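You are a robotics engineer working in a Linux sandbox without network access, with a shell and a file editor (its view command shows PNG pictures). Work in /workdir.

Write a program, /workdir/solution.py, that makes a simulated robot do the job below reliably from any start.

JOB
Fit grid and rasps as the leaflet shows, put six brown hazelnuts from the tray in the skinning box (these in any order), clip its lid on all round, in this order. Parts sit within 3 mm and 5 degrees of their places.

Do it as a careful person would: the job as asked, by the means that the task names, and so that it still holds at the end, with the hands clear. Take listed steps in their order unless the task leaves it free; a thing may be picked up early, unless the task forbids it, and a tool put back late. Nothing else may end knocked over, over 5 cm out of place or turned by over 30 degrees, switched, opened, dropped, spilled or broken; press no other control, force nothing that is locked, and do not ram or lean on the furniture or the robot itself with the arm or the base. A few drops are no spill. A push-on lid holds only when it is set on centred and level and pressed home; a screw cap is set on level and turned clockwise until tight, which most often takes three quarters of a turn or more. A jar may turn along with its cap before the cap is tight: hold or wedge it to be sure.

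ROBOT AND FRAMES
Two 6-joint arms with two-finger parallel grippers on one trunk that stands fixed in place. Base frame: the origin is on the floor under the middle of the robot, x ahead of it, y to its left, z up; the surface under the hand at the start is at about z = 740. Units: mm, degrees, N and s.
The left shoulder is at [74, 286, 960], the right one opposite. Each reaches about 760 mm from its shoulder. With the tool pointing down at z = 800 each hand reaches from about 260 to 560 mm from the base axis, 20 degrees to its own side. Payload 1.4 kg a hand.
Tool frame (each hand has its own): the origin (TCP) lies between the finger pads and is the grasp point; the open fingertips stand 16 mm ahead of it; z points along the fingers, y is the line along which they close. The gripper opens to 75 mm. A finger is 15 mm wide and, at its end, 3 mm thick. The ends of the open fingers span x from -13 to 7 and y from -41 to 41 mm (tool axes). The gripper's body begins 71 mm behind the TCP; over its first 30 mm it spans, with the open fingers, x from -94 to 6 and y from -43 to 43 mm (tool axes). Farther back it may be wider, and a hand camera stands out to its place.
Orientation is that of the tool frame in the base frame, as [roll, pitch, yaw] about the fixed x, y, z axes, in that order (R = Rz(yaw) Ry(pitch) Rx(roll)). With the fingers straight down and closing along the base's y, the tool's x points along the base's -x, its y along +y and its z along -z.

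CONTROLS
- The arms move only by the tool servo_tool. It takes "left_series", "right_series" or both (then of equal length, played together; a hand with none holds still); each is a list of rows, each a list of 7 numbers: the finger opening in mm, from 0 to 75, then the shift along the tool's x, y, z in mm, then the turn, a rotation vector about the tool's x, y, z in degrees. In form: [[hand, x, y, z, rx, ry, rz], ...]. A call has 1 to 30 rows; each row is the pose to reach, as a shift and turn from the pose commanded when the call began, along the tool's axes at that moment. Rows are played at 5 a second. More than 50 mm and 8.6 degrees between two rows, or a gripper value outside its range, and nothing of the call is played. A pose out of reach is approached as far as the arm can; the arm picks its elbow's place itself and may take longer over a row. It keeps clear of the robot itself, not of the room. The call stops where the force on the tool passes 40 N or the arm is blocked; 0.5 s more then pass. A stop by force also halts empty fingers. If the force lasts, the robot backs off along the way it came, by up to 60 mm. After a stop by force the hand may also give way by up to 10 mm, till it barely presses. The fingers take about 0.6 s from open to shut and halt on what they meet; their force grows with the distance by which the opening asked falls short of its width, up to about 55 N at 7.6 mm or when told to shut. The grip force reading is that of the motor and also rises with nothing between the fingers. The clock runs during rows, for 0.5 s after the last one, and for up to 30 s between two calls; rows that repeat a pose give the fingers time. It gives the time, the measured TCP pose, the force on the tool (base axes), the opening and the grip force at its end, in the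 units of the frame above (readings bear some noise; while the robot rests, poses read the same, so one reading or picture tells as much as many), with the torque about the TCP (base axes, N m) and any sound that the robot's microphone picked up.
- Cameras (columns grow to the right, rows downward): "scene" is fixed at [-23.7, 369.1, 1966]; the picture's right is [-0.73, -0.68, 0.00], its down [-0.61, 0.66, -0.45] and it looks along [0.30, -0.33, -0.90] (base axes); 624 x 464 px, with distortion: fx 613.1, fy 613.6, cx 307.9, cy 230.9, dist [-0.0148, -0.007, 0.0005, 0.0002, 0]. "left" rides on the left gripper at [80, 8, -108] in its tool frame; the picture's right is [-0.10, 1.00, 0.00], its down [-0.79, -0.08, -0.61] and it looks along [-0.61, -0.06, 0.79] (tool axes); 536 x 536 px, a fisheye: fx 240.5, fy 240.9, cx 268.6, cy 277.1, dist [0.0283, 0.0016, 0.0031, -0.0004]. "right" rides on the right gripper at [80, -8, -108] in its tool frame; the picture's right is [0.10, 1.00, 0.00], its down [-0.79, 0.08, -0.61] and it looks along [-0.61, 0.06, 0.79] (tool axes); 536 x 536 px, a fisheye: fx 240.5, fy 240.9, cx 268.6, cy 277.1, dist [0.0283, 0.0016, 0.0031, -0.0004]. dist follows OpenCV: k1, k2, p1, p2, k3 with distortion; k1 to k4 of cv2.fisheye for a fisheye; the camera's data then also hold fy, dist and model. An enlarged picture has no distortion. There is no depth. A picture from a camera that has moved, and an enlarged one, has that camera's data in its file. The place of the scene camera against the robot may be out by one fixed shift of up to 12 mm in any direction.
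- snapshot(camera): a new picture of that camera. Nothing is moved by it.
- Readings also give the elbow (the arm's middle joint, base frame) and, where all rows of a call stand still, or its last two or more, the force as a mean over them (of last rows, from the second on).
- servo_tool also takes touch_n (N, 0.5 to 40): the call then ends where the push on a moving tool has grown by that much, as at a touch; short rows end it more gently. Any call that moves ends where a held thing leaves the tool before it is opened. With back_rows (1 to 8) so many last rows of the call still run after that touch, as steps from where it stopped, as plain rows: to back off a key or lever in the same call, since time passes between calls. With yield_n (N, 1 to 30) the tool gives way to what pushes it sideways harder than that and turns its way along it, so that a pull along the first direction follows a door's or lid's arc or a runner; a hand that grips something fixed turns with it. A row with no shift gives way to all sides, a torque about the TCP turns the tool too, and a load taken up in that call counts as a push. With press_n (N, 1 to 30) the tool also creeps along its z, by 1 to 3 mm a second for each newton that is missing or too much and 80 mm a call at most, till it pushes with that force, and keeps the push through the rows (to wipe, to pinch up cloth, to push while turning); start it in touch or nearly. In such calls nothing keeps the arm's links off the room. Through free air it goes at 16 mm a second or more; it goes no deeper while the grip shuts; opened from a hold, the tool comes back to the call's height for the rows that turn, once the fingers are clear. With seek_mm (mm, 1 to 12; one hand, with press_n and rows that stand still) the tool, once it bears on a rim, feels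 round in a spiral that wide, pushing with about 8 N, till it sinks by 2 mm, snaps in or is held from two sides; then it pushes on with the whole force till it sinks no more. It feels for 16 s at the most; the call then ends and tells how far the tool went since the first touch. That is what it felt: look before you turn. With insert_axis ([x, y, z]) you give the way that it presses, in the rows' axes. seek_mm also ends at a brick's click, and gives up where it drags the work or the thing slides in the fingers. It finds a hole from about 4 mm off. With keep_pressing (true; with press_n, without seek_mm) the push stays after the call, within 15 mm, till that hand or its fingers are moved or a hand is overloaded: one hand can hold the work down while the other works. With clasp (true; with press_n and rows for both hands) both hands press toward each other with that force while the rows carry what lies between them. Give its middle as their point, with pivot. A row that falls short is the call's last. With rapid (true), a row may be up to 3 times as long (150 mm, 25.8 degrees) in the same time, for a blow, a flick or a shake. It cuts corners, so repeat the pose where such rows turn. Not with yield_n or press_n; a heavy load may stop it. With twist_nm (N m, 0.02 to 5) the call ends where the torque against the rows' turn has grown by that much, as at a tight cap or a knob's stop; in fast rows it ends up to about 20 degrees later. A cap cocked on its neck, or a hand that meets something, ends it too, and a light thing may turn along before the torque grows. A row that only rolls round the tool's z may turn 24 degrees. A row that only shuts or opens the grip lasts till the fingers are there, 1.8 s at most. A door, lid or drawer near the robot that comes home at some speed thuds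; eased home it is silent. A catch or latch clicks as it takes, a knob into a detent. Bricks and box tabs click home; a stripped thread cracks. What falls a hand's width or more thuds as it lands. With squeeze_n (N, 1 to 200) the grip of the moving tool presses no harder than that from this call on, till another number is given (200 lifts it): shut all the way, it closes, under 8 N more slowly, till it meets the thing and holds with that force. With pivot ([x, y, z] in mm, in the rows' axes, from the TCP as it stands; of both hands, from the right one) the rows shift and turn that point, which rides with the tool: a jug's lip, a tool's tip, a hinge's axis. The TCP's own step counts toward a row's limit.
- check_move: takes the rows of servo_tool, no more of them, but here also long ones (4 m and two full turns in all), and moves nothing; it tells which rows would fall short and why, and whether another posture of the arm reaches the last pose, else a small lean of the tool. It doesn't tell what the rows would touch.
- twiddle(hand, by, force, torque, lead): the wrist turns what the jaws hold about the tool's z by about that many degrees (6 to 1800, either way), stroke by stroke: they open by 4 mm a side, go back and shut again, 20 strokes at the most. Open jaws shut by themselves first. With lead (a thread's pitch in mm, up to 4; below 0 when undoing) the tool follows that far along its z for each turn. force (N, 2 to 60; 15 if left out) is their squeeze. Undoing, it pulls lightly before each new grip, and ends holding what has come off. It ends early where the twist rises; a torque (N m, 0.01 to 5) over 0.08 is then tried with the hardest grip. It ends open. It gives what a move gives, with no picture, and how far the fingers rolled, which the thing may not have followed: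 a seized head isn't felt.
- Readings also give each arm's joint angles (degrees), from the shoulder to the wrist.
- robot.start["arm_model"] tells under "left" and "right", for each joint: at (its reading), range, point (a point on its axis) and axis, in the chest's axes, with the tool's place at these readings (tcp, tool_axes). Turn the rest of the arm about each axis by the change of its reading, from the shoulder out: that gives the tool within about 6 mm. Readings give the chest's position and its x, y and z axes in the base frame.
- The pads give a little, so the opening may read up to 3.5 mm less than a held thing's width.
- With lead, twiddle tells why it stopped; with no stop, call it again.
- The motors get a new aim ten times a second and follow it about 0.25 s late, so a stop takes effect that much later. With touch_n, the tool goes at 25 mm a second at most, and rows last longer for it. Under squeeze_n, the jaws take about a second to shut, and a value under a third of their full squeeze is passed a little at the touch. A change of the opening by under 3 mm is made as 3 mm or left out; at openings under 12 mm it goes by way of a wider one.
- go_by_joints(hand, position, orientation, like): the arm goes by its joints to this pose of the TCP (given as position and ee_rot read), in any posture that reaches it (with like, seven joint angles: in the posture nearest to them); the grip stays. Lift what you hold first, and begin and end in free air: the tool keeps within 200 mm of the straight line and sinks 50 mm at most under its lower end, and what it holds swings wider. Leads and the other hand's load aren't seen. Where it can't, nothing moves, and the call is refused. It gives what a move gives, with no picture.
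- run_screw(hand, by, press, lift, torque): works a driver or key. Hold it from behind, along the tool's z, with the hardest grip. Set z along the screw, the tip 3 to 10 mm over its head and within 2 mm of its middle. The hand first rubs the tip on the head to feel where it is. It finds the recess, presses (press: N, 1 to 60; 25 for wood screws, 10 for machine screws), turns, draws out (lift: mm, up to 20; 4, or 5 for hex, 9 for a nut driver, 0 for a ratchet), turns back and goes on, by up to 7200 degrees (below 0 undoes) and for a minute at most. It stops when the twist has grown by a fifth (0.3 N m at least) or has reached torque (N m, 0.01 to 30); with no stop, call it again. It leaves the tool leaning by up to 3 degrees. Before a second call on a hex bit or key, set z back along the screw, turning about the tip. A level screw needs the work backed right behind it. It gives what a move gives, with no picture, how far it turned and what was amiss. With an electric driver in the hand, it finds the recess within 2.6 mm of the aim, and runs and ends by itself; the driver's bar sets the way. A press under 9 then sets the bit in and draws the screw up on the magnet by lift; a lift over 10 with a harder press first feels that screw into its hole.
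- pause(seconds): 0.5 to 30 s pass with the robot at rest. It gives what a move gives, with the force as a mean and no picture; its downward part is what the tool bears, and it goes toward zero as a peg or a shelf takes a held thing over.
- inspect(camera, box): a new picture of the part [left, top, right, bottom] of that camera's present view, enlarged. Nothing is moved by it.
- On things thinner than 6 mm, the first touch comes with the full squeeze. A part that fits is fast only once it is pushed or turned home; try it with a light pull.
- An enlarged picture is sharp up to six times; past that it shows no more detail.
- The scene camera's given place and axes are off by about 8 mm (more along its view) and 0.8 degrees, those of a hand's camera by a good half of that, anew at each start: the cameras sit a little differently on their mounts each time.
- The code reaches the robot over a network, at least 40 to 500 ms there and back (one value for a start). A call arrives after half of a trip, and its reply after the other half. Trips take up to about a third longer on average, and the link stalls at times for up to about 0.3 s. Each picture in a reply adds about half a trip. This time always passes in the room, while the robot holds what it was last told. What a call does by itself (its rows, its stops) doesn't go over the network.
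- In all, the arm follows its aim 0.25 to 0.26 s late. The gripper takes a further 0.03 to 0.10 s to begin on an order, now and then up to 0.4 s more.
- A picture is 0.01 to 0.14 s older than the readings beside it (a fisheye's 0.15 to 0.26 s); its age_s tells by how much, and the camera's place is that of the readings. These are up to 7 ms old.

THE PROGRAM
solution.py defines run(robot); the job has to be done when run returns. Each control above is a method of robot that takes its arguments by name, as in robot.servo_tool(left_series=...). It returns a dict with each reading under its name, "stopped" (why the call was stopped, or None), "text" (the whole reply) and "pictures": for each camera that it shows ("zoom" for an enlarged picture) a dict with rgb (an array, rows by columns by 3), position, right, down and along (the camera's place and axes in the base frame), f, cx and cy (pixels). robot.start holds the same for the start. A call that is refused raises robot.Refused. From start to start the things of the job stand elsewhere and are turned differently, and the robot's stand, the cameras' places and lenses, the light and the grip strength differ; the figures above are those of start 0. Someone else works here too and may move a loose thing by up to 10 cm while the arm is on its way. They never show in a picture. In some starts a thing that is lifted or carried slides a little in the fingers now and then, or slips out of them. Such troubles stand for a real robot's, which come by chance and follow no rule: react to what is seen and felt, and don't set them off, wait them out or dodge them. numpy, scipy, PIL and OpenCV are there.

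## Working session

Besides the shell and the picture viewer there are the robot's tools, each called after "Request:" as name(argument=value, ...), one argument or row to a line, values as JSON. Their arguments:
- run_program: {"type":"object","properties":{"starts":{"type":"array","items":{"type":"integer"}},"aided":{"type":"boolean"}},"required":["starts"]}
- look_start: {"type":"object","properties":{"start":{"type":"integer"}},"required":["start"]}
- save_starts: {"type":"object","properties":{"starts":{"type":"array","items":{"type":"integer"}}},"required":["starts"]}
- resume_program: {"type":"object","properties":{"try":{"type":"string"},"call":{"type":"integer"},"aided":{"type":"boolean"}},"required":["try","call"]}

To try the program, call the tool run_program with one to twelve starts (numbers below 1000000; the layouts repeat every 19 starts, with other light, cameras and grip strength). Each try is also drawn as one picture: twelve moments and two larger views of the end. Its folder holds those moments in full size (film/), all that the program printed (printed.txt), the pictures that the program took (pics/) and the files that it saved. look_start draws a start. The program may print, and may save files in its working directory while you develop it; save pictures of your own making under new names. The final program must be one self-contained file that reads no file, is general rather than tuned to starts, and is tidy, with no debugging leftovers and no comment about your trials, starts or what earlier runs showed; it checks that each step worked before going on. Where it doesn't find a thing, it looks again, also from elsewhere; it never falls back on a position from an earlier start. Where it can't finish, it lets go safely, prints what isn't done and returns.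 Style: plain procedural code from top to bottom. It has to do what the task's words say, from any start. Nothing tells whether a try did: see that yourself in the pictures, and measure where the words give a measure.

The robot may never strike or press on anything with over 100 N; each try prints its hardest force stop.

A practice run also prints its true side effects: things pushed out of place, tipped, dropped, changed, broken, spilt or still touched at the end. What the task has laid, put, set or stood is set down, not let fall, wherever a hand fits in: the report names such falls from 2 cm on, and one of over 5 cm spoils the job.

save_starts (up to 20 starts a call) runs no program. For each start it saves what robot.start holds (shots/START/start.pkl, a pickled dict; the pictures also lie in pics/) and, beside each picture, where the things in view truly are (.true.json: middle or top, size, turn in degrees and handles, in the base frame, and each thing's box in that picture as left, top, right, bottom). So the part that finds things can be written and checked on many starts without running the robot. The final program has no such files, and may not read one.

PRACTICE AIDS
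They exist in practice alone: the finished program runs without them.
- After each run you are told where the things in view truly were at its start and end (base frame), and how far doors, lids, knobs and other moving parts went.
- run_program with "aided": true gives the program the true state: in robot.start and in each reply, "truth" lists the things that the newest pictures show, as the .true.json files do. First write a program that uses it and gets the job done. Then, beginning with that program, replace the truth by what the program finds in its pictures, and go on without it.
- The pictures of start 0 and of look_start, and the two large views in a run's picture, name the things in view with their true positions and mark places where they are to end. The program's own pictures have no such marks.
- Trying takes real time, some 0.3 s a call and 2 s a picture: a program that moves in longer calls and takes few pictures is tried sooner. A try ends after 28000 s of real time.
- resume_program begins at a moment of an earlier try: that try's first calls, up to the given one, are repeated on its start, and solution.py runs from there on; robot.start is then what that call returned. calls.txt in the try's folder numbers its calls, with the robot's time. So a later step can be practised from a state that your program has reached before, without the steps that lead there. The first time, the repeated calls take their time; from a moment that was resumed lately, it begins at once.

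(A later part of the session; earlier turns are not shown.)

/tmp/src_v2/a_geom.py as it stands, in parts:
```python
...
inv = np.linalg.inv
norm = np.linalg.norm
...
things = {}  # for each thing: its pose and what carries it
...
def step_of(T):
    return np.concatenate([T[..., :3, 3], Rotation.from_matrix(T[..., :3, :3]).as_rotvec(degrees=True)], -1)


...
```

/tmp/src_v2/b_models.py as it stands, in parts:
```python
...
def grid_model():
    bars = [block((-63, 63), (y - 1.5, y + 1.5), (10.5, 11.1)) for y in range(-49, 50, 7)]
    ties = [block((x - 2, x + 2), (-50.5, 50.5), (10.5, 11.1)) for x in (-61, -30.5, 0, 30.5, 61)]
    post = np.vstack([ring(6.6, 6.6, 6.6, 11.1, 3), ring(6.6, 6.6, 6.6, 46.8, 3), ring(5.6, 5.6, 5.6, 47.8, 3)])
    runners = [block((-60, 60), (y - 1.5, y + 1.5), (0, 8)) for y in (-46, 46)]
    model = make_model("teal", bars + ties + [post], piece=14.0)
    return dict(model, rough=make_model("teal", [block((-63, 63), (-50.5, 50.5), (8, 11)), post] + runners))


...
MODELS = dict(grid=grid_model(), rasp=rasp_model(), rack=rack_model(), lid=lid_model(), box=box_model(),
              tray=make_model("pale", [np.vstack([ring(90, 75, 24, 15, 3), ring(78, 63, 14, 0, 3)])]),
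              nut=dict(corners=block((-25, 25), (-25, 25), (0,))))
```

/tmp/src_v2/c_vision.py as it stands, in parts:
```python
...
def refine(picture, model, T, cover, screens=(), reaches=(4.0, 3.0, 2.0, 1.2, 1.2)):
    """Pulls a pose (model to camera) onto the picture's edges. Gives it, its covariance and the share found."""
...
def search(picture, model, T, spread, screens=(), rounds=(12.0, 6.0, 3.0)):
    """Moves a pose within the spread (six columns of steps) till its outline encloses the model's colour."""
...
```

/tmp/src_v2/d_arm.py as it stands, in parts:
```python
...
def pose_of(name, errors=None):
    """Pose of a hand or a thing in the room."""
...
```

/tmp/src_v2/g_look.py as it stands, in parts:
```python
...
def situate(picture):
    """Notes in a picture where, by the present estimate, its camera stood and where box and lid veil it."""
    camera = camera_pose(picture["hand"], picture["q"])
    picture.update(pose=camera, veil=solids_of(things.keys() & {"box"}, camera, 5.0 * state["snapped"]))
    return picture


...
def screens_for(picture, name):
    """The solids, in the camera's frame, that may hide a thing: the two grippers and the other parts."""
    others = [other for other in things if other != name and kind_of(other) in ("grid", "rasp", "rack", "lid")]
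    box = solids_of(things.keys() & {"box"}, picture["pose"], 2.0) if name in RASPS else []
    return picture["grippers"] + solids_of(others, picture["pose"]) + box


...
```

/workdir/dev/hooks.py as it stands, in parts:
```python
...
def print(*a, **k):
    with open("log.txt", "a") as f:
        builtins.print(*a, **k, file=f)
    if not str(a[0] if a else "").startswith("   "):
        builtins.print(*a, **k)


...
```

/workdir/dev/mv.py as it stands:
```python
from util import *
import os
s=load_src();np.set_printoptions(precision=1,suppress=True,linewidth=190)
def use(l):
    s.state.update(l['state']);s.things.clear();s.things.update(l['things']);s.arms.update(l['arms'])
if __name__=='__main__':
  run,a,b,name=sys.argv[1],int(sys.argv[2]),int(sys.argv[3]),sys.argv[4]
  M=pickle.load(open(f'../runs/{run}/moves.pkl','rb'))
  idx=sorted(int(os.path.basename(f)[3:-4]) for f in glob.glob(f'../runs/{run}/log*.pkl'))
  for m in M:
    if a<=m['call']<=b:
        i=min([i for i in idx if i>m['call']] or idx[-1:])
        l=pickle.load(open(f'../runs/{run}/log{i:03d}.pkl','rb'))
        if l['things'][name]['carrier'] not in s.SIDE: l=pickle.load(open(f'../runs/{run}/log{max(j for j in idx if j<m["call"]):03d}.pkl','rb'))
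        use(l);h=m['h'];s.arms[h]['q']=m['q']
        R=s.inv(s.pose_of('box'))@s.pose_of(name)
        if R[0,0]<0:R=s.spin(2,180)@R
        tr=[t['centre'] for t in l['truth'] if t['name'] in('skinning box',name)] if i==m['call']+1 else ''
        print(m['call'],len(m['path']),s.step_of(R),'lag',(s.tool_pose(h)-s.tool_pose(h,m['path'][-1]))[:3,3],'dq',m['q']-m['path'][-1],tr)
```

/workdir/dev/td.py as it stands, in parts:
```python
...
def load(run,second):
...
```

View /workdir/v/a.png

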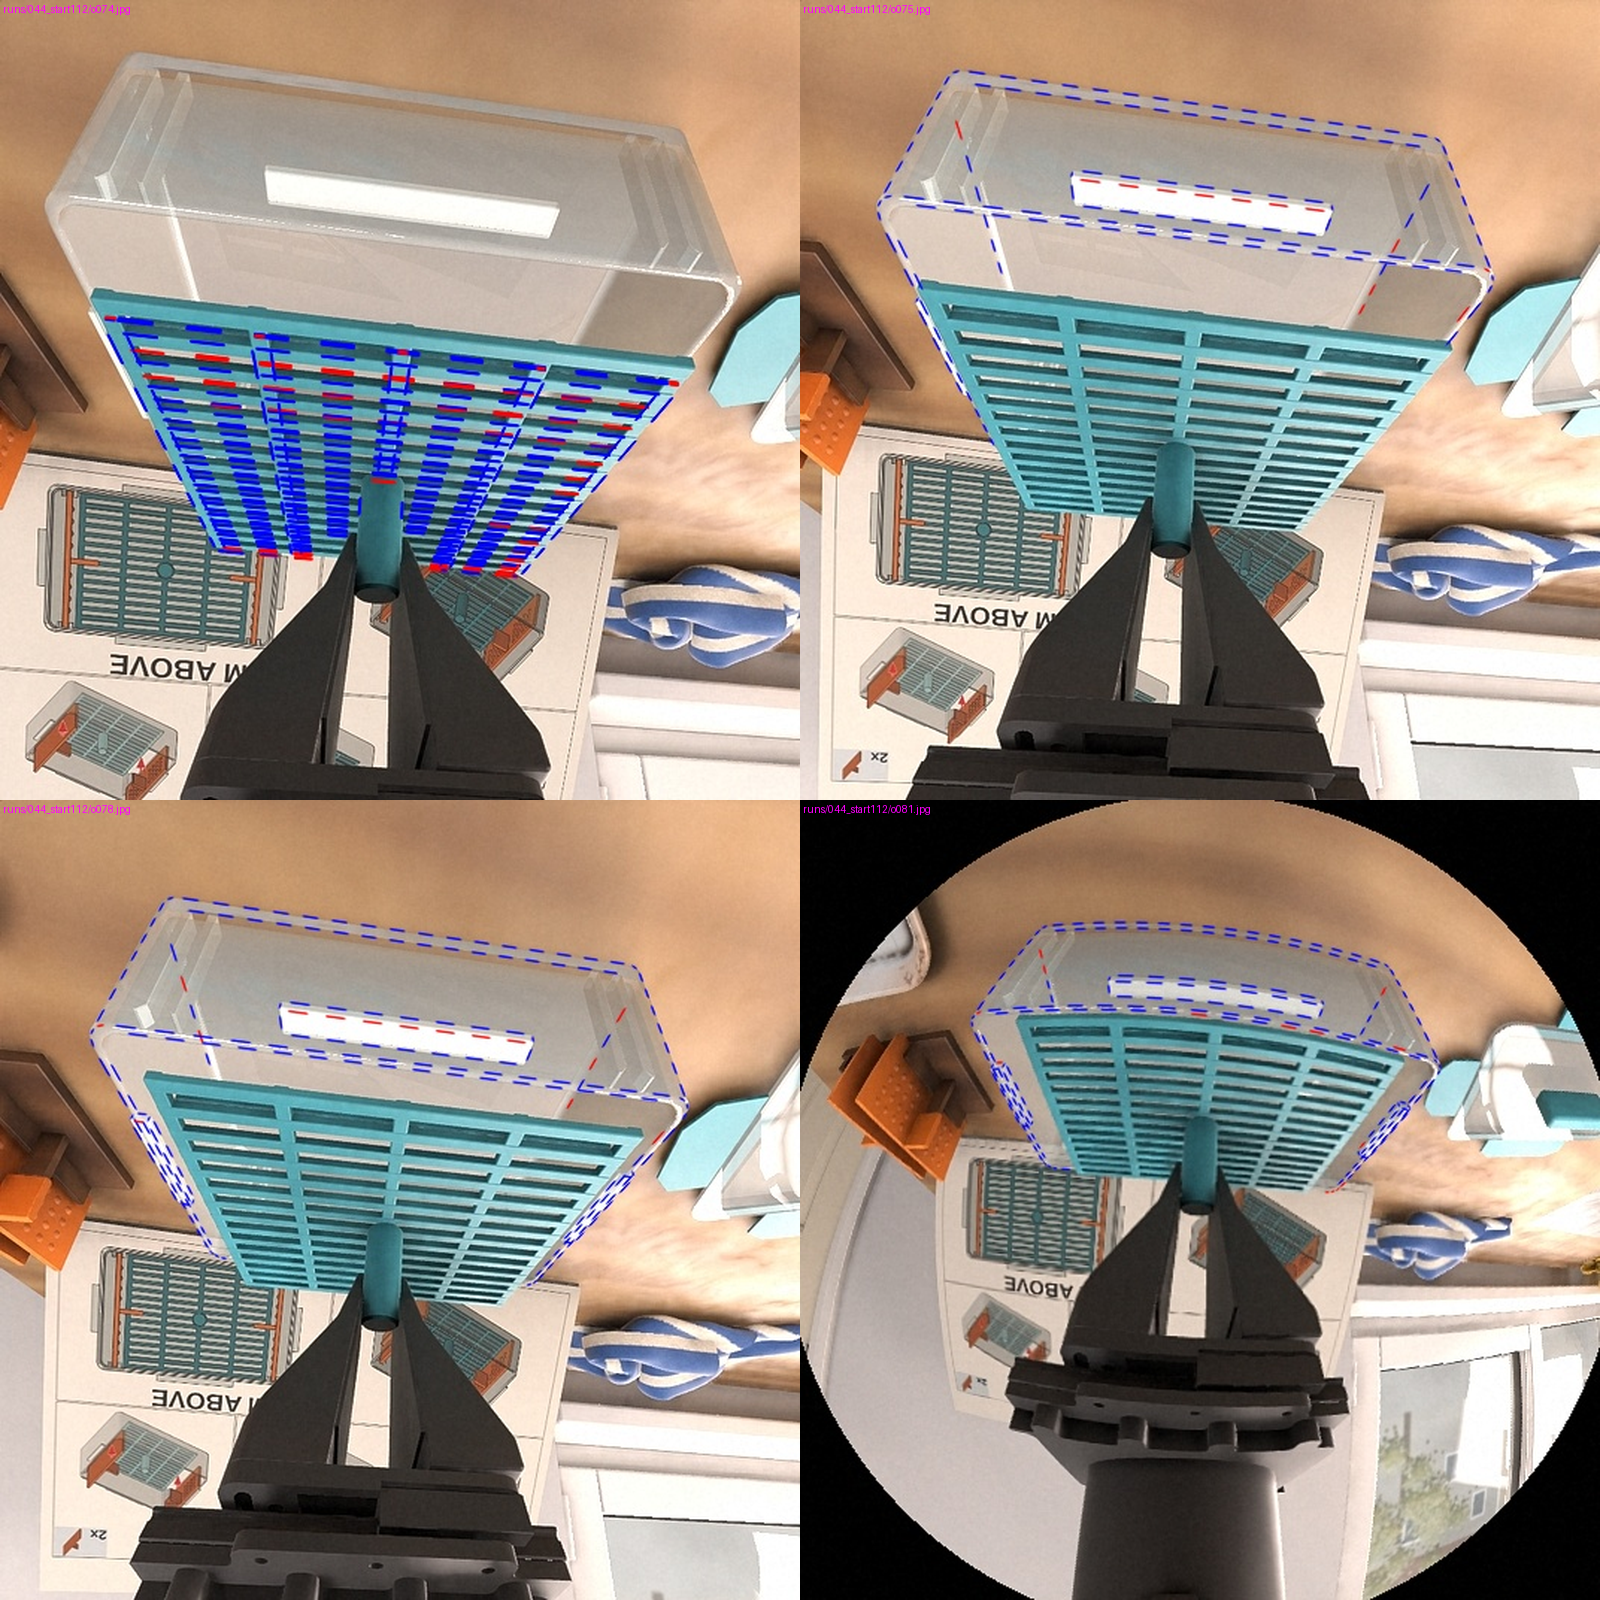

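```bash
cd /workdir; sed -n '/^def visible_edges/,/^def find_nuts/p' src/c_vision.py
```

```text
def visible_edges(picture, model, T, screens=(), outline_only=False):
    """The pieces of edge that the camera sees of a model at pose T. Screens are solids in the camera's frame."""
    eye = inv(T)[:3, 3]
    middle, half, first, second = (model[key] for key in ("middle", "half", "first", "second"))
    ray = middle - eye
    facing = [(normal * ray).sum(1) < 0 for normal in (first, second)]
    out = unit(np.cross(half, ray))
    out[(out * (first + second)).sum(1) < 0] *= -1
    outline = facing[0] != facing[1]
    inner = (facing[0] | facing[1]) & (outline | ((first * second).sum(1) < 0.5))
    for end in (-0.7, 0.7):
        at = middle + end * half
        outline[outline] = ~blocked(eye, (at + 0.8 * out)[outline], model["faces"], 9.0)
        if not outline_only and not model["clear"]:
            inner[inner] = ~blocked(eye, (at + 0.2 * (first + second))[inner], model["faces"])
    keep = outline if outline_only else outline | inner | ~first.any(1)
    keep = keep & in_picture(picture, project(picture, apply(T, middle)), 5)
    for end in (-1, 1):
        keep[keep] = ~blocked(np.zeros(3), apply(T, (middle + end * half)[keep]), screens)
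    middle, half, out = middle[keep], half[keep], out[keep]
    pixel = project(picture, apply(T, middle))
    along = (project(picture, apply(T, middle + half)) - project(picture, apply(T, middle - half))) / 2
    across = unit(along[:, ::-1] * (1, -1))
    scale = ((project(picture, apply(T, middle + out)) - pixel) * across).sum(1)
    motion = np.moveaxis(project(picture, apply(T @ step_pose(0.01 * np.eye(6)), middle)) - pixel, 0, -1) * 100
    return dict(pixel=pixel, along=along, across=across * np.sign(scale)[:, None], scale=abs(scale),
                motion=motion, outline=outline[keep], veiled=blocked(np.zeros(3), apply(T, middle), picture["veil"]))


def edge_candidates(picture, model, edges, reach):
    """For each piece, the offsets (pixels) and strengths of the four best steps in colour across it."""
    offsets = np.arange(-reach - 3, reach + 3.1, 0.5)
    spots = (edges["pixel"][:, None, None] + offsets[:, None, None] * edges["across"][:, None, None]
             + np.linspace(-0.7, 0.7, 9)[:, None] * edges["along"][:, None, None])
    profile = sample(picture["float"], spots).mean(2)
    slope = profile[:, 7:-3] + profile[:, 6:-4] - profile[:, 4:-6] - profile[:, 3:-7]
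    strength = norm(slope, axis=2) / 3
    weight = strength / (strength + 4)
    haze = 0.75 * profile.min((1, 2)) * (edges["veiled"] & (not model["clear"]))
    like = np.maximum(likeness(profile - haze[:, None, None], model["colour"]), fading(profile, model["colour"]))
    inside, outside = like[:, :-10], like[:, 10:]
    if model["clear"]:
        weight *= np.where(edges["outline"][:, None], 0.6 + 0.4 * ramp(inside - outside, 0, 0.1), 0.6)
    else:
        weight *= np.where(edges["outline"][:, None], 0.05 + 0.3 * inside + 0.65 * ramp(inside - outside, 0, 0.6),
                           0.5 * np.minimum(inside, outside))
    before, here, after = strength[:, :-2], strength[:, 1:-1], strength[:, 2:]
    weight = weight[:, 1:-1] * ((here > before) & (here >= after) & (here > 1.0))
    place = offsets[6:-6] + 0.25 * (after - before) / np.maximum(2 * here - before - after, 1e-6)
    best = np.argsort(-weight, axis=1)[:, :4]
    return np.clip(np.take_along_axis(place, best, 1), -99, 99), np.take_along_axis(weight, best, 1)


def refine(picture, model, T, cover, screens=(), reaches=(4.0, 3.0, 2.0, 1.2, 1.2)):
    """Pulls a pose (model to camera) onto the picture's edges. Gives it, its covariance and the share found."""
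    start, prior = T, inv(cover)
    for reach in reaches:
        edges = visible_edges(picture, model, T, screens)
        if len(edges["pixel"]) < 8:
            return dict(share=0.0, merit=0.0)
        scale = np.median(edges["scale"])
        place, weight = edge_candidates(picture, model, edges, max(2, round(reach * scale)))
        J = np.einsum("nij,ni->nj", edges["motion"], edges["across"])
        step, gone = np.zeros(6), step_of(inv(start) @ T)
        for width in np.geomspace(max(0.6 * reach * scale, 1.0), max(0.25 * reach * scale, 0.8), 6):
            miss = place - (J @ step)[:, None]
            vote = weight * np.exp(-0.5 * (miss / width) ** 2)
            trust = vote.sum(1) / (vote.sum(1) + 0.15)
            pull = (vote * miss).sum(1) / (vote.sum(1) + 1e-9)
            information = J.T @ (J * trust[:, None]) / width ** 2
            step += np.linalg.solve(information + prior, J.T @ (trust * pull) / width ** 2 - prior @ (gone + step))
        T = T @ step_pose(step)
    found = vote.max(1) > 0.12
    counted = edges["outline"] & (found | ~edges["veiled"])
    share = found[counted].sum() / max(counted.sum(), 12)
    if model["clear"]:  # the grain of the table is as strong as a clear thing's inner edges, but not as its outline
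        share = min(found.mean(), np.sum(vote[edges["outline"]].max(1) > 0.3) / max(edges["outline"].sum(), 12))
    cover = inv(information + np.eye(6) / 400)
    merit = found.sum() * found.mean() ** 2
    return dict(T=T, bias=cover @ prior @ (gone + step), cover=cover, share=share, merit=merit)


def search(picture, model, T, spread, screens=(), rounds=(12.0, 6.0, 3.0)):
    """Moves a pose within the spread (six columns of steps) till its outline encloses the model's colour."""
    random, model = np.random.default_rng(0), model.get("rough", model)
    like = colour_map(picture, model["colour"])
    mean, cover, score = np.zeros(6), np.eye(6), -1.0
    for blur in rounds:
        here = mean
        edges = visible_edges(picture, model, T @ step_pose(spread @ here), screens, True)
        if len(edges["pixel"]) < 8:
            return T, -1.0
        size = max(1.0, blur * np.median(edges["scale"]) / 2)
        soft = cv2.GaussianBlur(like, (0, 0), size * 0.8)
        for _ in range(4):
            tries = random.multivariate_normal(mean, cover, 400)
            spots = edges["pixel"] + np.einsum("nij,kj->kni", edges["motion"] @ spread, tries - here)
            gain = sample(soft, spots - size * edges["across"]) - sample(soft, spots + size * edges["across"])
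            scores = gain.mean(1) - 0.003 * (tries ** 2).sum(1)
            best = tries[np.argsort(-scores)[:30]]
            mean, cover, score = best.mean(0), 0.7 * np.cov(best.T) + 0.3 * cover, scores.max()
    return T @ step_pose(spread @ mean), score


def in_view(picture, points, screens=()):
    """The pixels of points of the room, and whether the picture shows them."""
    rays = apply(inv(picture["pose"]), points)
    pixels = project(picture, rays)
    shown = in_picture(picture, pixels)
    shown[shown] = ~blocked(np.zeros(3), rays[shown], [*picture["grippers"], *screens])
    return pixels, shown


def find_nuts(pictures, places, colour, least=0.4):
```

```bash
cd /workdir/dev; cat > tal.py <<'E'
from mv import *
import copy,re
from multiprocessing import Pool
def cases():
    for run in sorted(os.listdir('../runs')):
        f=f'../runs/{run}/log.txt'
        if not os.path.exists(f) or run[:3] in('035','036','040','041'): continue
        seen=set()
        for line in open(f):
            m=re.match(r'   (\d+) (.) grid: ok',line)
            if m and m[1] not in seen and os.path.exists(f'../runs/{run}/log{int(m[1]):03d}.pkl'):
                seen.add(m[1])
                if len(seen)<=16: yield run,int(m[1])
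def one(c):
    run,n=c
    l=pickle.load(open(f'../runs/{run}/log{n:03d}.pkl','rb')); use(l)
    if 'grid' not in s.things: return None
    p=l['pic'];p['float']=p['rgb'].astype(np.float32)
    try: s.situate(p)
    except Exception: return None
    T0=s.inv(p['pose'])@s.pose_of('grid'); M=s.MODELS['grid']; sc=s.screens_for(p,'grid')
    eye=s.inv(T0)[:3,3]
    if s.norm(eye)>min(p['f'],5*abs(eye[2]-10)): return None
    cover=np.diag([3,3,3,1.5,1.5,1.5])**2.
    T1=s.search(p,M,T0,np.linalg.cholesky(cover),sc)[0]
    r=max((s.refine(p,M['rough'],T,cover,sc) for T in (T0,T1)),key=lambda f:f['share'])
    if 'T' not in r: return (run,n,None)
    out=[]
    for T,re_ in ((T0,(2.5,2,1.2,1.2)),(T1,(2.5,2,1.2,1.2)),(r['T'],(1.2,1.2))):
        f=s.refine(p,M,T,cover,sc,re_)
        if 'T' not in f: return (run,n,None)
        o=s.refine(p,M['rough'],f['T'],np.eye(6)*1e-4,sc,(1.2,))
        out.append((f['share'],o['share'],s.step_of(s.inv(r['T'])@f['T'])))
    return run,n,s.things['grid']['carrier'],r['share'],out,eye
if __name__=='__main__':
    with Pool(4) as P: R=[r for r in P.map(one,list(cases()),4) if r]
    pickle.dump(R,open('/tmp/tal.pkl','wb'))
E
nproc; OMP_NUM_THREADS=1 timeout 550 python3 tal.py; python3 - <<'E'
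import pickle,numpy as np
np.set_printoptions(precision=1,suppress=True,linewidth=190)
R=pickle.load(open('/tmp/tal.pkl','rb'));print(len(R),sum(len(r)==3 for r in R))
R=[r for r in R if len(r)>3]
for c in (None,'left','right','box'):
    Q=[r for r in R if r[2]==c]
    print(c,len(Q),'rough share',np.percentile([r[3]*100 for r in Q],[0,5,25,50]))
    for k in range(3): print('  ',k,np.percentile([r[4][k][0]*100 for r in Q],[0,5,50]),np.percentile([r[4][k][1]*100 for r in Q],[0,5,50]),'d50',np.percentile([abs(r[4][k][2]) for r in Q],50,0),'d95',np.percentile([abs(r[4][k][2]) for r in Q],95,0),'n>2',sum(abs(r[4][k][2][1])>2 for r in Q))
for r in R:
    if max(abs(o[2][1]) for o in r[4])>2.5: print(r[0],r[1],r[2],'%.2f'%r[3],*['%.2f/%.2f y%.1f'%(o[0],o[1],o[2][1]) for o in r[4]],r[5].round())
E
```

```text
2
578 0
None 234 rough share [ 63.8  92.1 100.  100. ]
   0 [33.9 59.5 99.5] [31.  53.6 86.5] d50 [0.2 0.4 0.3 0.3 0.1 0. ] d95 [3.7 3.7 2.8 1.9 1.1 0.6] n>2 37
   1 [56.7 86.9 99.5] [45.5 68.3 92.2] d50 [0.2 0.4 0.3 0.2 0.1 0. ] d95 [0.9 1.6 0.9 1.3 0.4 0.2] n>2 8
   2 [40.3 80.  99.5] [46.7 67.2 93.1] d50 [0.2 0.4 0.3 0.2 0.1 0. ] d95 [0.9 1.2 0.8 1.  0.3 0.3] n>2 1
left 131 rough share [ 78.9  95.  100.  100. ]
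   0 [37.7 90.6 98.4] [  0.  69. 100.] d50 [0.3 0.2 0.1 0.3 0.1 0.1] d95 [0.9 3.4 0.9 1.7 0.5 0.2] n>2 11
   1 [59.  65.9 98.3] [ 43.6  65.  100. ] d50 [0.3 0.2 0.1 0.3 0.1 0.1] d95 [0.7 5.4 1.7 3.1 0.5 0.3] n>2 14
   2 [44.7 58.4 98.4] [ 59.   69.1 100. ] d50 [0.2 0.1 0.1 0.3 0.1 0.1] d95 [0.6 1.3 0.6 0.9 0.5 0.3] n>2 0
right 119 rough share [82.1 87.8 95.1 97.7]
   0 [64.6 70.  93.2] [48.8 57.  72.1] d50 [0.1 1.7 0.2 0.9 0.2 0.1] d95 [0.4 5.5 1.2 2.2 1.3 0.5] n>2 57
   1 [44.7 56.4 79.5] [48.8 61.6 85.7] d50 [0.1 1.  0.2 0.7 0.2 0.2] d95 [0.6 7.7 1.3 4.2 1.4 1.1] n>2 27
   2 [40.1 45.7 80.8] [48.8 58.5 87.8] d50 [0.1 0.7 0.2 0.6 0.2 0.1] d95 [0.4 1.6 0.7 1.1 0.8 0.6] n>2 3
box 94 rough share [ 50.   89.1 100.  100. ]
   0 [37.1 84.  99.2] [ 12.5  70.7 100. ] d50 [0.1 0.2 0.2 0.4 0.2 0.1] d95 [1.6 4.9 2.6 2.1 1.  0.7] n>2 21
   1 [28.4 64.5 99.2] [ 28.2  69.2 100. ] d50 [0.1 0.2 0.2 0.4 0.2 0.1] d95 [0.9 3.5 1.1 1.8 0.8 0.9] n>2 18
   2 [38.  62.1 99.2] [ 44.7  75.2 100. ] d50 [0.1 0.1 0.2 0.3 0.1 0. ] d95 [0.5 1.6 0.6 0.9 0.6 0.4] n>2 0
028_start49 92 left 1.00 0.99/1.00 y-0.8 0.80/0.82 y5.4 0.99/1.00 y-0.7 [-85. -73. 119.]
028_start50 88 right 0.93 0.99/1.00 y2.9 0.74/0.94 y-1.3 0.72/0.93 y-1.4 [-69. 104. 101.]
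028_start50 91 right 0.98 0.98/1.00 y2.6 0.65/0.90 y-3.2 0.53/0.90 y-1.1 [-69. 104. 101.]
028_start50 94 right 0.97 1.00/1.00 y3.2 0.68/0.92 y-2.5 0.89/0.96 y-0.6 [-69. 104. 101.]
028_start50 107 box 0.97 1.00/1.00 y4.1 1.00/1.00 y4.0 0.96/0.97 y0.8 [-43. 131. 123.]
028_start51 143 box 0.89 0.98/1.00 y-3.5 0.86/0.87 y-6.6 0.84/0.76 y0.2 [ -4. 128. 167.]
028_start55 67 None 0.98 1.00/0.73 y3.0 0.86/0.73 y-0.7 0.86/0.73 y-0.6 [ -9. 155. 136.]
028_start55 69 None 0.96 0.99/0.74 y3.2 0.87/0.74 y-0.4 0.89/0.74 y-0.4 [ -7. 142. 115.]
028_start55 74 right 0.98 0.96/0.68 y3.4 0.88/0.63 y-0.2 0.88/0.63 y-0.2 [-10. 129.  95.]
028_start55 76 right 1.00 0.98/0.71 y2.8 0.78/0.95 y-0.8 0.79/0.95 y-0.8 [-10. 129.  95.]
028_start55 80 right 0.98 0.97/0.68 y3.1 0.83/0.88 y-0.6 0.82/0.88 y-0.6 [-10. 129.  95.]
028_start55 83 right 0.98 0.98/0.70 y3.1 0.82/0.85 y-0.6 0.84/0.85 y-0.6 [-10. 129.  95.]
028_start55 86 right 1.00 0.96/1.00 y5.9 0.61/0.87 y-3.4 0.73/1.00 y-0.7 [-10. 129.  95.]
028_start55 89 right 1.00 0.98/1.00 y5.4 0.59/0.72 y-10.2 0.68/1.00 y-0.6 [-10. 129.  95.]
028_start60 68 None 0.98 0.99/0.73 y-2.6 0.84/0.73 y1.1 0.84/0.73 y1.1 [  12. -153.  141.]
028_start60 76 right 0.95 0.96/0.56 y-3.0 0.88/0.78 y0.7 0.74/0.83 y0.6 [  14. -127.   96.]
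028_start60 78 right 0.88 0.91/0.66 y-3.0 0.79/0.90 y0.8 0.79/0.90 y0.8 [  14. -126.   96.]
028_start60 82 right 0.83 0.90/0.59 y-3.0 0.81/0.88 y0.8 0.81/0.88 y0.8 [  13. -126.   96.]
028_start60 85 right 0.88 0.89/0.56 y-2.7 0.79/0.85 y1.1 0.79/0.85 y1.1 [  13. -126.   96.]
028_start60 88 right 0.92 0.89/0.83 y-5.5 0.60/1.00 y0.9 0.59/0.92 y0.2 [  13. -126.   96.]
028_start60 91 right 1.00 0.90/0.86 y-0.3 0.58/0.64 y13.7 0.91/0.86 y-0.3 [  13. -127.   96.]
028_start79 24 None 1.00 0.84/0.48 y7.0 0.92/0.97 y-0.1 0.91/0.97 y-0.1 [-96. 121. 206.]
028_start79 36 None 0.98 0.36/0.43 y-3.6 1.00/0.71 y-0.5 1.00/0.71 y-0.5 [-114. -111.  204.]
028_start79 94 right 0.84 0.95/0.69 y-2.7 0.58/0.62 y2.3 0.79/0.79 y1.0 [   9. -128.   95.]
028_start79 98 right 0.89 0.93/0.69 y-2.5 0.55/0.57 y2.6 0.72/0.74 y1.3 [   9. -128.   95.]
028_start79 101 right 0.89 0.94/0.71 y-2.5 0.60/0.83 y3.0 0.72/0.76 y1.2 [   9. -128.   95.]
028_start79 104 right 0.91 0.92/0.87 y-4.6 0.59/0.90 y1.0 0.59/0.90 y1.0 [   9. -128.   95.]
028_start79 107 right 0.97 0.93/0.86 y-0.9 0.54/0.68 y11.8 0.92/0.96 y-0.9 [   9. -128.   95.]
028_start79 124 box 0.83 0.89/0.85 y-0.6 0.76/0.69 y-3.5 0.93/0.83 y1.0 [   9. -140.  116.]
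031_start41 68 None 0.98 0.55/0.68 y-4.1 0.82/0.73 y1.1 0.81/0.73 y1.1 [   4. -156.  146.]
031_start41 70 None 0.96 0.97/0.68 y-3.0 0.84/0.74 y0.8 0.88/0.74 y0.6 [   3. -142.  119.]
031_start41 75 right 0.95 0.92/0.66 y-3.3 0.90/0.75 y0.3 0.89/0.72 y0.3 [   4. -130.   97.]
031_start41 77 right 0.98 0.98/0.68 y-3.0 0.80/0.95 y0.6 0.80/0.88 y0.6 [   4. -130.   97.]
031_start41 80 right 1.00 0.97/0.71 y-3.0 0.79/0.95 y0.6 0.80/0.88 y0.7 [   4. -130.   97.]
031_start41 83 right 0.98 0.98/0.97 y-3.1 0.78/0.95 y0.6 0.81/0.82 y0.7 [   4. -130.   97.]
031_start41 86 right 1.00 0.98/0.90 y-5.2 0.63/0.93 y0.2 0.66/0.97 y0.5 [   4. -130.   97.]
031_start41 89 right 1.00 0.97/0.96 y-0.9 0.71/0.89 y4.8 0.99/0.96 y-0.9 [   4. -130.   97.]
031_start68 88 left 1.00 0.99/1.00 y-3.7 0.76/0.92 y2.3 0.45/1.00 y-0.4 [-81. -77. 115.]
031_start68 91 left 1.00 0.99/1.00 y-1.0 0.84/1.00 y12.7 0.99/1.00 y-0.9 [-82. -77. 115.]
031_start68 105 box 0.94 0.98/1.00 y-2.5 0.98/1.00 y-2.5 1.00/1.00 y-1.4 [  -4. -123.  137.]
031_start79 24 None 1.00 0.72/0.50 y-3.4 0.93/0.98 y0.2 0.92/0.98 y0.3 [  96. -121.  206.]
031_start79 36 None 1.00 0.39/0.48 y3.7 1.00/0.72 y0.6 1.00/0.71 y0.6 [114. 112. 205.]
031_start79 93 right 0.89 0.95/0.71 y2.7 0.57/0.73 y-0.3 0.80/0.86 y-1.0 [-10. 126.  93.]
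031_start79 96 right 0.86 0.94/0.67 y2.5 0.58/0.57 y-2.8 0.69/0.77 y-1.2 [ -9. 127.  94.]
031_start79 100 right 0.89 0.94/0.67 y2.6 0.59/0.79 y-2.9 0.68/0.77 y-1.2 [ -9. 127.  94.]
031_start79 103 right 0.88 0.91/0.94 y7.3 0.59/0.88 y-2.0 0.58/0.90 y-2.1 [ -9. 127.  94.]
031_start79 106 right 0.93 0.92/0.93 y0.8 0.60/0.86 y-5.2 0.91/0.93 y0.8 [ -9. 127.  94.]
031_start79 125 box 0.83 0.88/0.75 y1.7 0.71/0.38 y4.6 0.93/0.83 y-0.4 [ -9. 139. 116.]
031_start98 24 None 1.00 0.84/0.47 y-4.5 1.00/1.00 y-0.1 1.00/1.00 y-0.1 [  99. -123.  211.]
031_start98 70 None 0.93 0.96/0.67 y3.0 0.64/0.89 y0.1 0.90/0.78 y-0.6 [ -3. 136. 110.]
031_start98 74 right 0.91 0.96/0.57 y3.4 0.92/0.85 y-0.3 0.70/0.88 y0.4 [ -4. 124.  88.]
031_start98 76 right 0.91 0.96/0.60 y3.0 0.76/0.88 y-0.6 0.86/0.88 y-0.7 [ -5. 124.  89.]
031_start98 80 right 0.91 0.94/0.67 y2.7 0.78/0.86 y-0.9 0.87/0.88 y-0.9 [ -4. 124.  89.]
031_start98 83 right 0.95 0.94/0.69 y3.1 0.71/0.86 y-0.2 0.81/0.88 y-0.6 [ -4. 124.  89.]
031_start98 86 right 1.00 0.91/0.77 y5.7 0.63/0.90 y0.3 0.87/1.00 y-1.1 [ -4. 124.  89.]
031_start98 89 right 0.97 0.95/0.83 y0.8 0.67/0.89 y-5.2 0.95/0.90 y0.8 [ -4. 124.  89.]
033_start0 112 None 1.00 0.65/0.91 y3.5 0.65/0.91 y3.5 0.62/0.96 y-0.7 [ 68. 136.  91.]
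033_start0 117 right 0.98 0.83/0.72 y3.7 0.69/0.93 y0.7 0.73/0.93 y0.6 [ 59. 119.  72.]
033_start0 120 right 0.96 0.94/0.72 y3.8 0.74/0.96 y0.4 0.75/0.91 y0.2 [ 59. 118.  72.]
033_start0 124 right 0.98 0.96/0.72 y3.5 0.78/0.93 y0.1 0.75/0.89 y0.0 [ 59. 118.  73.]
033_start0 127 right 0.91 0.94/0.70 y3.8 0.73/0.87 y0.4 0.76/0.89 y0.2 [ 59. 118.  73.]
033_start0 130 right 0.94 0.92/1.00 y6.8 0.66/0.91 y0.7 0.57/0.84 y1.2 [ 59. 118.  73.]
033_start0 133 right 1.00 0.86/1.00 y1.2 0.66/0.90 y-4.3 0.77/0.94 y-1.8 [ 59. 118.  73.]
033_start1 23 None 1.00 0.34/0.48 y4.7 1.00/0.83 y0.5 1.00/0.83 y0.5 [-72. 103. 227.]
033_start1 77 left 0.86 0.38/0.00 y9.8 0.99/0.69 y5.3 0.56/0.69 y-0.2 [  6. 116. 115.]
033_start1 89 left 1.00 0.89/0.97 y4.0 0.67/0.90 y-1.6 0.67/1.00 y-0.7 [  8. 115. 126.]
033_start1 92 left 0.96 0.91/0.97 y-1.6 0.60/0.44 y-13.3 0.60/0.96 y-0.6 [  8. 115. 126.]
033_start12 23 None 1.00 0.60/0.41 y2.8 0.99/0.95 y-0.6 0.99/0.95 y-0.6 [ -57. -144.  208.]
033_start12 89 right 0.95 0.80/0.96 y-6.1 0.63/0.79 y6.3 0.71/0.96 y1.4 [ 59. -96.  91.]
033_start12 92 right 1.00 0.80/0.92 y-4.6 0.79/0.92 y-4.6 0.66/1.00 y0.5 [ 59. -96.  91.]
033_start12 104 box 0.97 0.97/1.00 y-3.5 0.97/1.00 y-3.5 0.99/0.98 y0.0 [  36. -134.  136.]
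033_start12 107 box 0.98 1.00/1.00 y-3.3 1.00/1.00 y-3.3 0.99/0.98 y0.3 [  34. -120.  113.]
033_start2 76 left 0.98 0.78/0.23 y3.4 1.00/1.00 y-0.4 1.00/1.00 y-0.3 [ -36. -101.  121.]
033_start2 92 left 0.98 0.97/1.00 y-2.9 0.63/0.62 y2.8 0.45/0.96 y-0.5 [ -36. -101.  132.]
033_start2 95 left 1.00 0.98/1.00 y-0.6 0.62/0.55 y18.8 0.98/1.00 y-0.6 [ -36. -101.  132.]
033_start4 90 right 0.97 0.97/1.00 y2.5 0.67/0.79 y-9.5 0.64/0.96 y-1.6 [-68.  97. 101.]
034_start1 23 None 1.00 0.36/0.50 y-4.9 1.00/0.83 y-0.6 1.00/0.83 y-0.6 [  71. -104.  227.]
034_start1 128 box 1.00 0.81/0.56 y9.4 0.91/0.71 y2.3 0.62/0.73 y1.2 [ -1. 147. 173.]
034_start1 132 box 0.95 0.91/0.71 y4.9 0.63/0.81 y-0.4 0.63/0.90 y-0.7 [-119.  138.  111.]
034_start1 137 box 0.91 0.62/0.74 y6.4 0.61/0.67 y3.0 0.71/0.87 y1.5 [136. 160.  89.]
034_start1 176 box 0.95 0.92/0.71 y6.5 0.64/0.81 y1.1 0.62/0.81 y-0.3 [-122.  137.  112.]
034_start1 181 box 0.93 0.86/0.73 y4.5 0.65/0.69 y2.4 0.72/0.93 y1.1 [103. 174.  98.]
034_start1 216 box 1.00 0.91/0.72 y2.5 0.90/0.72 y2.5 0.60/0.72 y1.2 [  1. 163. 163.]
034_start1 220 box 0.91 0.96/0.70 y4.9 0.61/0.85 y1.1 0.62/0.87 y0.8 [-91. 156. 116.]
034_start1 225 box 0.93 0.93/0.73 y5.0 0.70/0.76 y-0.7 0.59/0.93 y0.4 [119. 161. 119.]
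034_start15 23 None 1.00 0.88/0.69 y3.3 1.00/0.79 y-0.4 1.00/0.79 y-0.4 [  31. -148.  204.]
034_start15 34 None 1.00 0.83/0.57 y6.9 0.93/1.00 y-0.0 0.94/1.00 y-0.1 [ 288. -127.  294.]
034_start15 40 None 1.00 0.34/0.54 y6.3 0.90/1.00 y0.3 0.90/1.00 y0.3 [311. -48. 290.]
034_start15 90 left 1.00 0.99/1.00 y-1.0 0.64/0.74 y11.7 0.99/1.00 y-1.0 [ -10. -106.  115.]
034_start17 67 None 1.00 0.91/0.73 y6.0 0.89/0.73 y-1.0 0.89/0.73 y-1.0 [ -9. 153. 140.]
034_start17 69 None 0.94 0.89/0.65 y2.9 0.92/0.81 y-0.7 0.91/0.81 y-0.7 [ -8. 140. 117.]
034_start17 73 right 1.00 0.67/0.69 y3.5 0.91/0.76 y-0.7 0.90/0.76 y-0.7 [ -8. 127.  97.]
034_start17 75 right 1.00 0.98/0.71 y2.9 0.81/0.83 y-0.8 0.81/0.83 y-0.8 [ -8. 128.  95.]
034_start17 78 right 0.95 0.97/0.67 y2.8 0.83/0.86 y-0.9 0.83/0.86 y-0.9 [ -8. 127.  97.]
034_start17 81 right 0.93 0.96/0.64 y2.8 0.82/0.83 y-0.9 0.82/0.83 y-0.9 [ -8. 127.  97.]
034_start17 84 right 0.93 0.97/0.90 y3.6 0.85/1.00 y-0.1 0.85/1.00 y-0.1 [ -8. 127.  97.]
034_start17 87 right 0.88 0.95/0.90 y5.5 0.64/0.62 y-7.5 0.63/0.91 y-0.3 [ -8. 127.  97.]
034_start17 90 right 1.00 0.98/0.97 y2.5 0.78/0.97 y1.4 0.96/1.00 y-1.0 [ -8. 128.  97.]
034_start17 107 box 0.95 0.99/1.00 y4.0 0.99/1.00 y4.0 0.98/0.93 y-0.0 [ -8. 152. 144.]
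034_start5 161 box 0.71 0.37/0.39 y-6.9 0.72/0.58 y-0.4 0.67/0.70 y0.1 [ -61. -169.   54.]
034_start7 93 right 1.00 0.99/1.00 y3.5 0.45/0.56 y-1.9 0.47/1.00 y0.5 [ 72.  85. 122.]
034_start7 96 right 1.00 0.99/1.00 y0.3 0.65/0.87 y-9.8 0.99/1.00 y0.3 [ 72.  85. 122.]
034_start9 126 right 0.97 0.88/1.00 y3.3 0.84/0.78 y-1.1 0.84/0.78 y-1.1 [-41. 113. 117.]
034_start9 129 right 1.00 0.87/1.00 y1.5 0.63/0.75 y-10.4 0.86/1.00 y1.4 [-41. 113. 117.]
038_start10 96 left 1.00 0.98/1.00 y-2.9 0.71/0.78 y2.9 0.51/0.89 y0.6 [ -39. -107.  124.]
038_start10 99 left 1.00 0.99/1.00 y-0.7 0.70/0.80 y5.2 0.98/1.00 y-0.7 [ -40. -107.  123.]
038_start18 69 None 0.95 0.98/0.73 y-3.7 0.98/0.73 y-3.6 0.91/0.68 y-1.4 [  74. -123.  133.]
038_start18 71 None 0.95 0.93/0.72 y-3.6 0.95/0.72 y-3.7 0.90/0.65 y-1.3 [  68. -112.  112.]
038_start18 87 right 1.00 0.65/0.90 y-3.0 0.76/0.91 y1.5 0.76/0.86 y1.8 [  65. -102.   88.]
038_start18 93 right 1.00 0.75/0.72 y4.2 0.71/0.81 y3.3 0.47/0.92 y-0.6 [  61. -109.   89.]
038_start18 98 right 1.00 0.78/0.81 y3.1 0.71/0.88 y2.6 0.44/0.88 y-0.1 [  61. -110.   88.]
038_start18 101 right 1.00 0.74/0.74 y4.0 0.73/0.86 y2.9 0.46/0.88 y0.2 [  62. -110.   86.]
038_start18 105 right 1.00 0.73/0.79 y3.4 0.70/0.86 y2.5 0.44/0.88 y-0.3 [  63. -110.   87.]
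038_start20 130 left 1.00 0.93/1.00 y4.3 0.60/0.54 y-7.5 0.83/1.00 y-0.3 [  9. 114. 123.]
038_start20 133 left 1.00 0.93/1.00 y1.2 0.81/1.00 y-3.2 0.93/1.00 y1.1 [  9. 114. 123.]
038_start5 23 None 1.00 0.40/0.73 y7.5 1.00/0.84 y-0.4 1.00/0.84 y-0.4 [  51. -145.  205.]
038_start6 35 None 1.00 0.42/0.52 y-3.7 1.00/0.89 y-0.6 1.00/0.89 y-0.6 [-87. -93. 236.]
038_start6 86 left 0.90 0.98/1.00 y3.3 0.73/0.68 y-1.0 0.90/0.68 y-1.2 [  5. 108. 118.]
038_start6 89 left 1.00 0.98/1.00 y3.5 0.59/0.61 y-7.6 0.89/1.00 y-1.1 [  5. 109. 118.]
044_start109 93 left 1.00 0.95/0.84 y-5.8 0.64/0.82 y-0.3 0.54/0.89 y0.1 [-96. -23. 140.]
044_start112 66 None 1.00 0.72/0.73 y3.4 0.69/0.45 y-1.7 0.78/0.50 y-1.4 [ -5. 147. 142.]
```

```bash
cd /workdir/dev; sed -i 's/for y in (-46, 46)\]/for y in (-42, 42)]/' ../src/b_models.py; grep -n "runners =" ../src/b_models.py; OMP_NUM_THREADS=1 timeout 550 python3 tal.py; cat > tal2.py <<'E'
import pickle,numpy as np
np.set_printoptions(precision=1,suppress=True,linewidth=190)
R=pickle.load(open('/tmp/tal.pkl','rb'));print(len(R),sum(len(r)==3 for r in R))
R=[r for r in R if len(r)>3]
for c in (None,'left','right','box'):
    Q=[r for r in R if r[2]==c]
    print(c,len(Q),'rough share',np.percentile([r[3]*100 for r in Q],[0,5,25,50]))
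    for k in range(3): print('  ',k,np.percentile([r[4][k][0]*100 for r in Q],[0,5,50]),np.percentile([r[4][k][1]*100 for r in Q],[0,5,50]),'d50',np.percentile([abs(r[4][k][2][1]) for r in Q],[50,95],0),'n>2',sum(abs(r[4][k][2][1])>2 for r in Q))
for r in R:
    if r[0] in('044_start112','028_start55') and 60<r[1]<92: print(r[0],r[1],r[2],'%.2f'%r[3],*['%.2f/%.2f y%.1f'%(o[0],o[1],o[2][1]) for o in r[4]])
E
python3 tal2.py
```

```text
42:    runners = [block((-60, 60), (y - 1.5, y + 1.5), (0, 8)) for y in (-42, 42)]
578 0
None 234 rough share [ 87.   96.6 100.  100. ]
   0 [33.9 59.5 99.5] [39.1 56.8 97.5] d50 [0.2 3.7] n>2 19
   1 [65.7 92.6 99.5] [50.  73.9 98.3] d50 [0.1 1.1] n>2 1
   2 [46.2 90.2 99.5] [50. 73. 98.] d50 [0.1 1.1] n>2 0
left 131 rough share [ 78.9  97.1 100.  100. ]
   0 [37.7 90.6 98.4] [ 23.8  92.5 100. ] d50 [0.1 2.3] n>2 8
   1 [55.4 69.  98.4] [ 61.8  80.8 100. ] d50 [0.1 4.4] n>2 12
   2 [44.7 67.9 98.4] [ 59.   92.7 100. ] d50 [0.1 0.7] n>2 0
right 119 rough share [ 82.1  95.3  98.2 100. ]
   0 [64.6 70.  93.2] [55.6 63.  97.4] d50 [0.5 4.9] n>2 24
   1 [54.2 64.4 89.2] [75.  80.  96.4] d50 [ 0.5 11.6] n>2 25
   2 [45.7 62.3 92.5] [60.  76.8 98.2] d50 [0.4 1.3] n>2 0
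box 94 rough share [ 52.5  87.1 100.  100. ]
   0 [37.1 84.  99.2] [ 16.   80.9 100. ] d50 [0.1 1.9] n>2 5
   1 [39.1 85.2 99.2] [ 38.5  84.4 100. ] d50 [0.1 1.6] n>2 2
   2 [45.1 86.1 99.5] [ 53.7  82.8 100. ] d50 [0.1 1.3] n>2 0
028_start55 67 None 1.00 1.00/1.00 y-0.1 1.00/1.00 y-0.1 1.00/1.00 y-0.1
028_start55 69 None 0.98 0.99/1.00 y-0.0 0.99/1.00 y-0.0 0.99/1.00 y-0.0
028_start55 74 right 1.00 0.96/0.98 y0.1 0.96/0.98 y0.1 0.96/0.98 y0.1
028_start55 76 right 1.00 0.98/1.00 y-0.2 0.98/1.00 y-0.2 0.98/1.00 y-0.2
028_start55 80 right 0.98 0.97/0.98 y-0.2 0.97/0.98 y-0.2 0.97/0.98 y-0.2
028_start55 83 right 0.98 0.98/0.96 y-0.3 0.98/0.96 y-0.3 0.98/0.96 y-0.3
028_start55 86 right 0.98 0.96/1.00 y5.0 0.87/1.00 y1.3 0.64/0.92 y-0.1
028_start55 89 right 1.00 0.98/0.97 y-0.6 0.64/0.88 y-16.6 0.97/1.00 y-0.6
044_start112 66 None 0.98 0.72/0.82 y0.0 0.74/0.84 y-0.0 0.78/0.84 y0.0
044_start112 68 None 0.93 0.80/0.58 y-4.5 0.75/0.82 y0.3 0.72/0.82 y0.3
044_start112 72 right 0.93 0.86/0.59 y-5.0 0.72/0.80 y-0.2 0.70/0.81 y-0.2
044_start112 74 right 1.00 0.87/0.69 y0.1 0.96/1.00 y4.0 0.88/0.72 y0.1
044_start112 77 right 1.00 0.89/0.72 y0.1 0.94/0.98 y4.0 0.88/0.72 y0.1
044_start112 80 right 1.00 0.87/0.70 y-4.9 0.95/0.98 y-1.0 0.94/1.00 y-1.0
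044_start112 84 right 1.00 0.88/0.56 y-4.7 0.82/0.81 y-0.8 0.87/0.81 y-0.8
044_start112 87 right 1.00 0.88/0.63 y-4.8 0.88/0.85 y-0.9 0.92/0.87 y-0.9
044_start112 91 right 1.00 0.89/0.59 y-4.7 0.89/0.85 y-0.9 0.93/0.83 y-0.9
```

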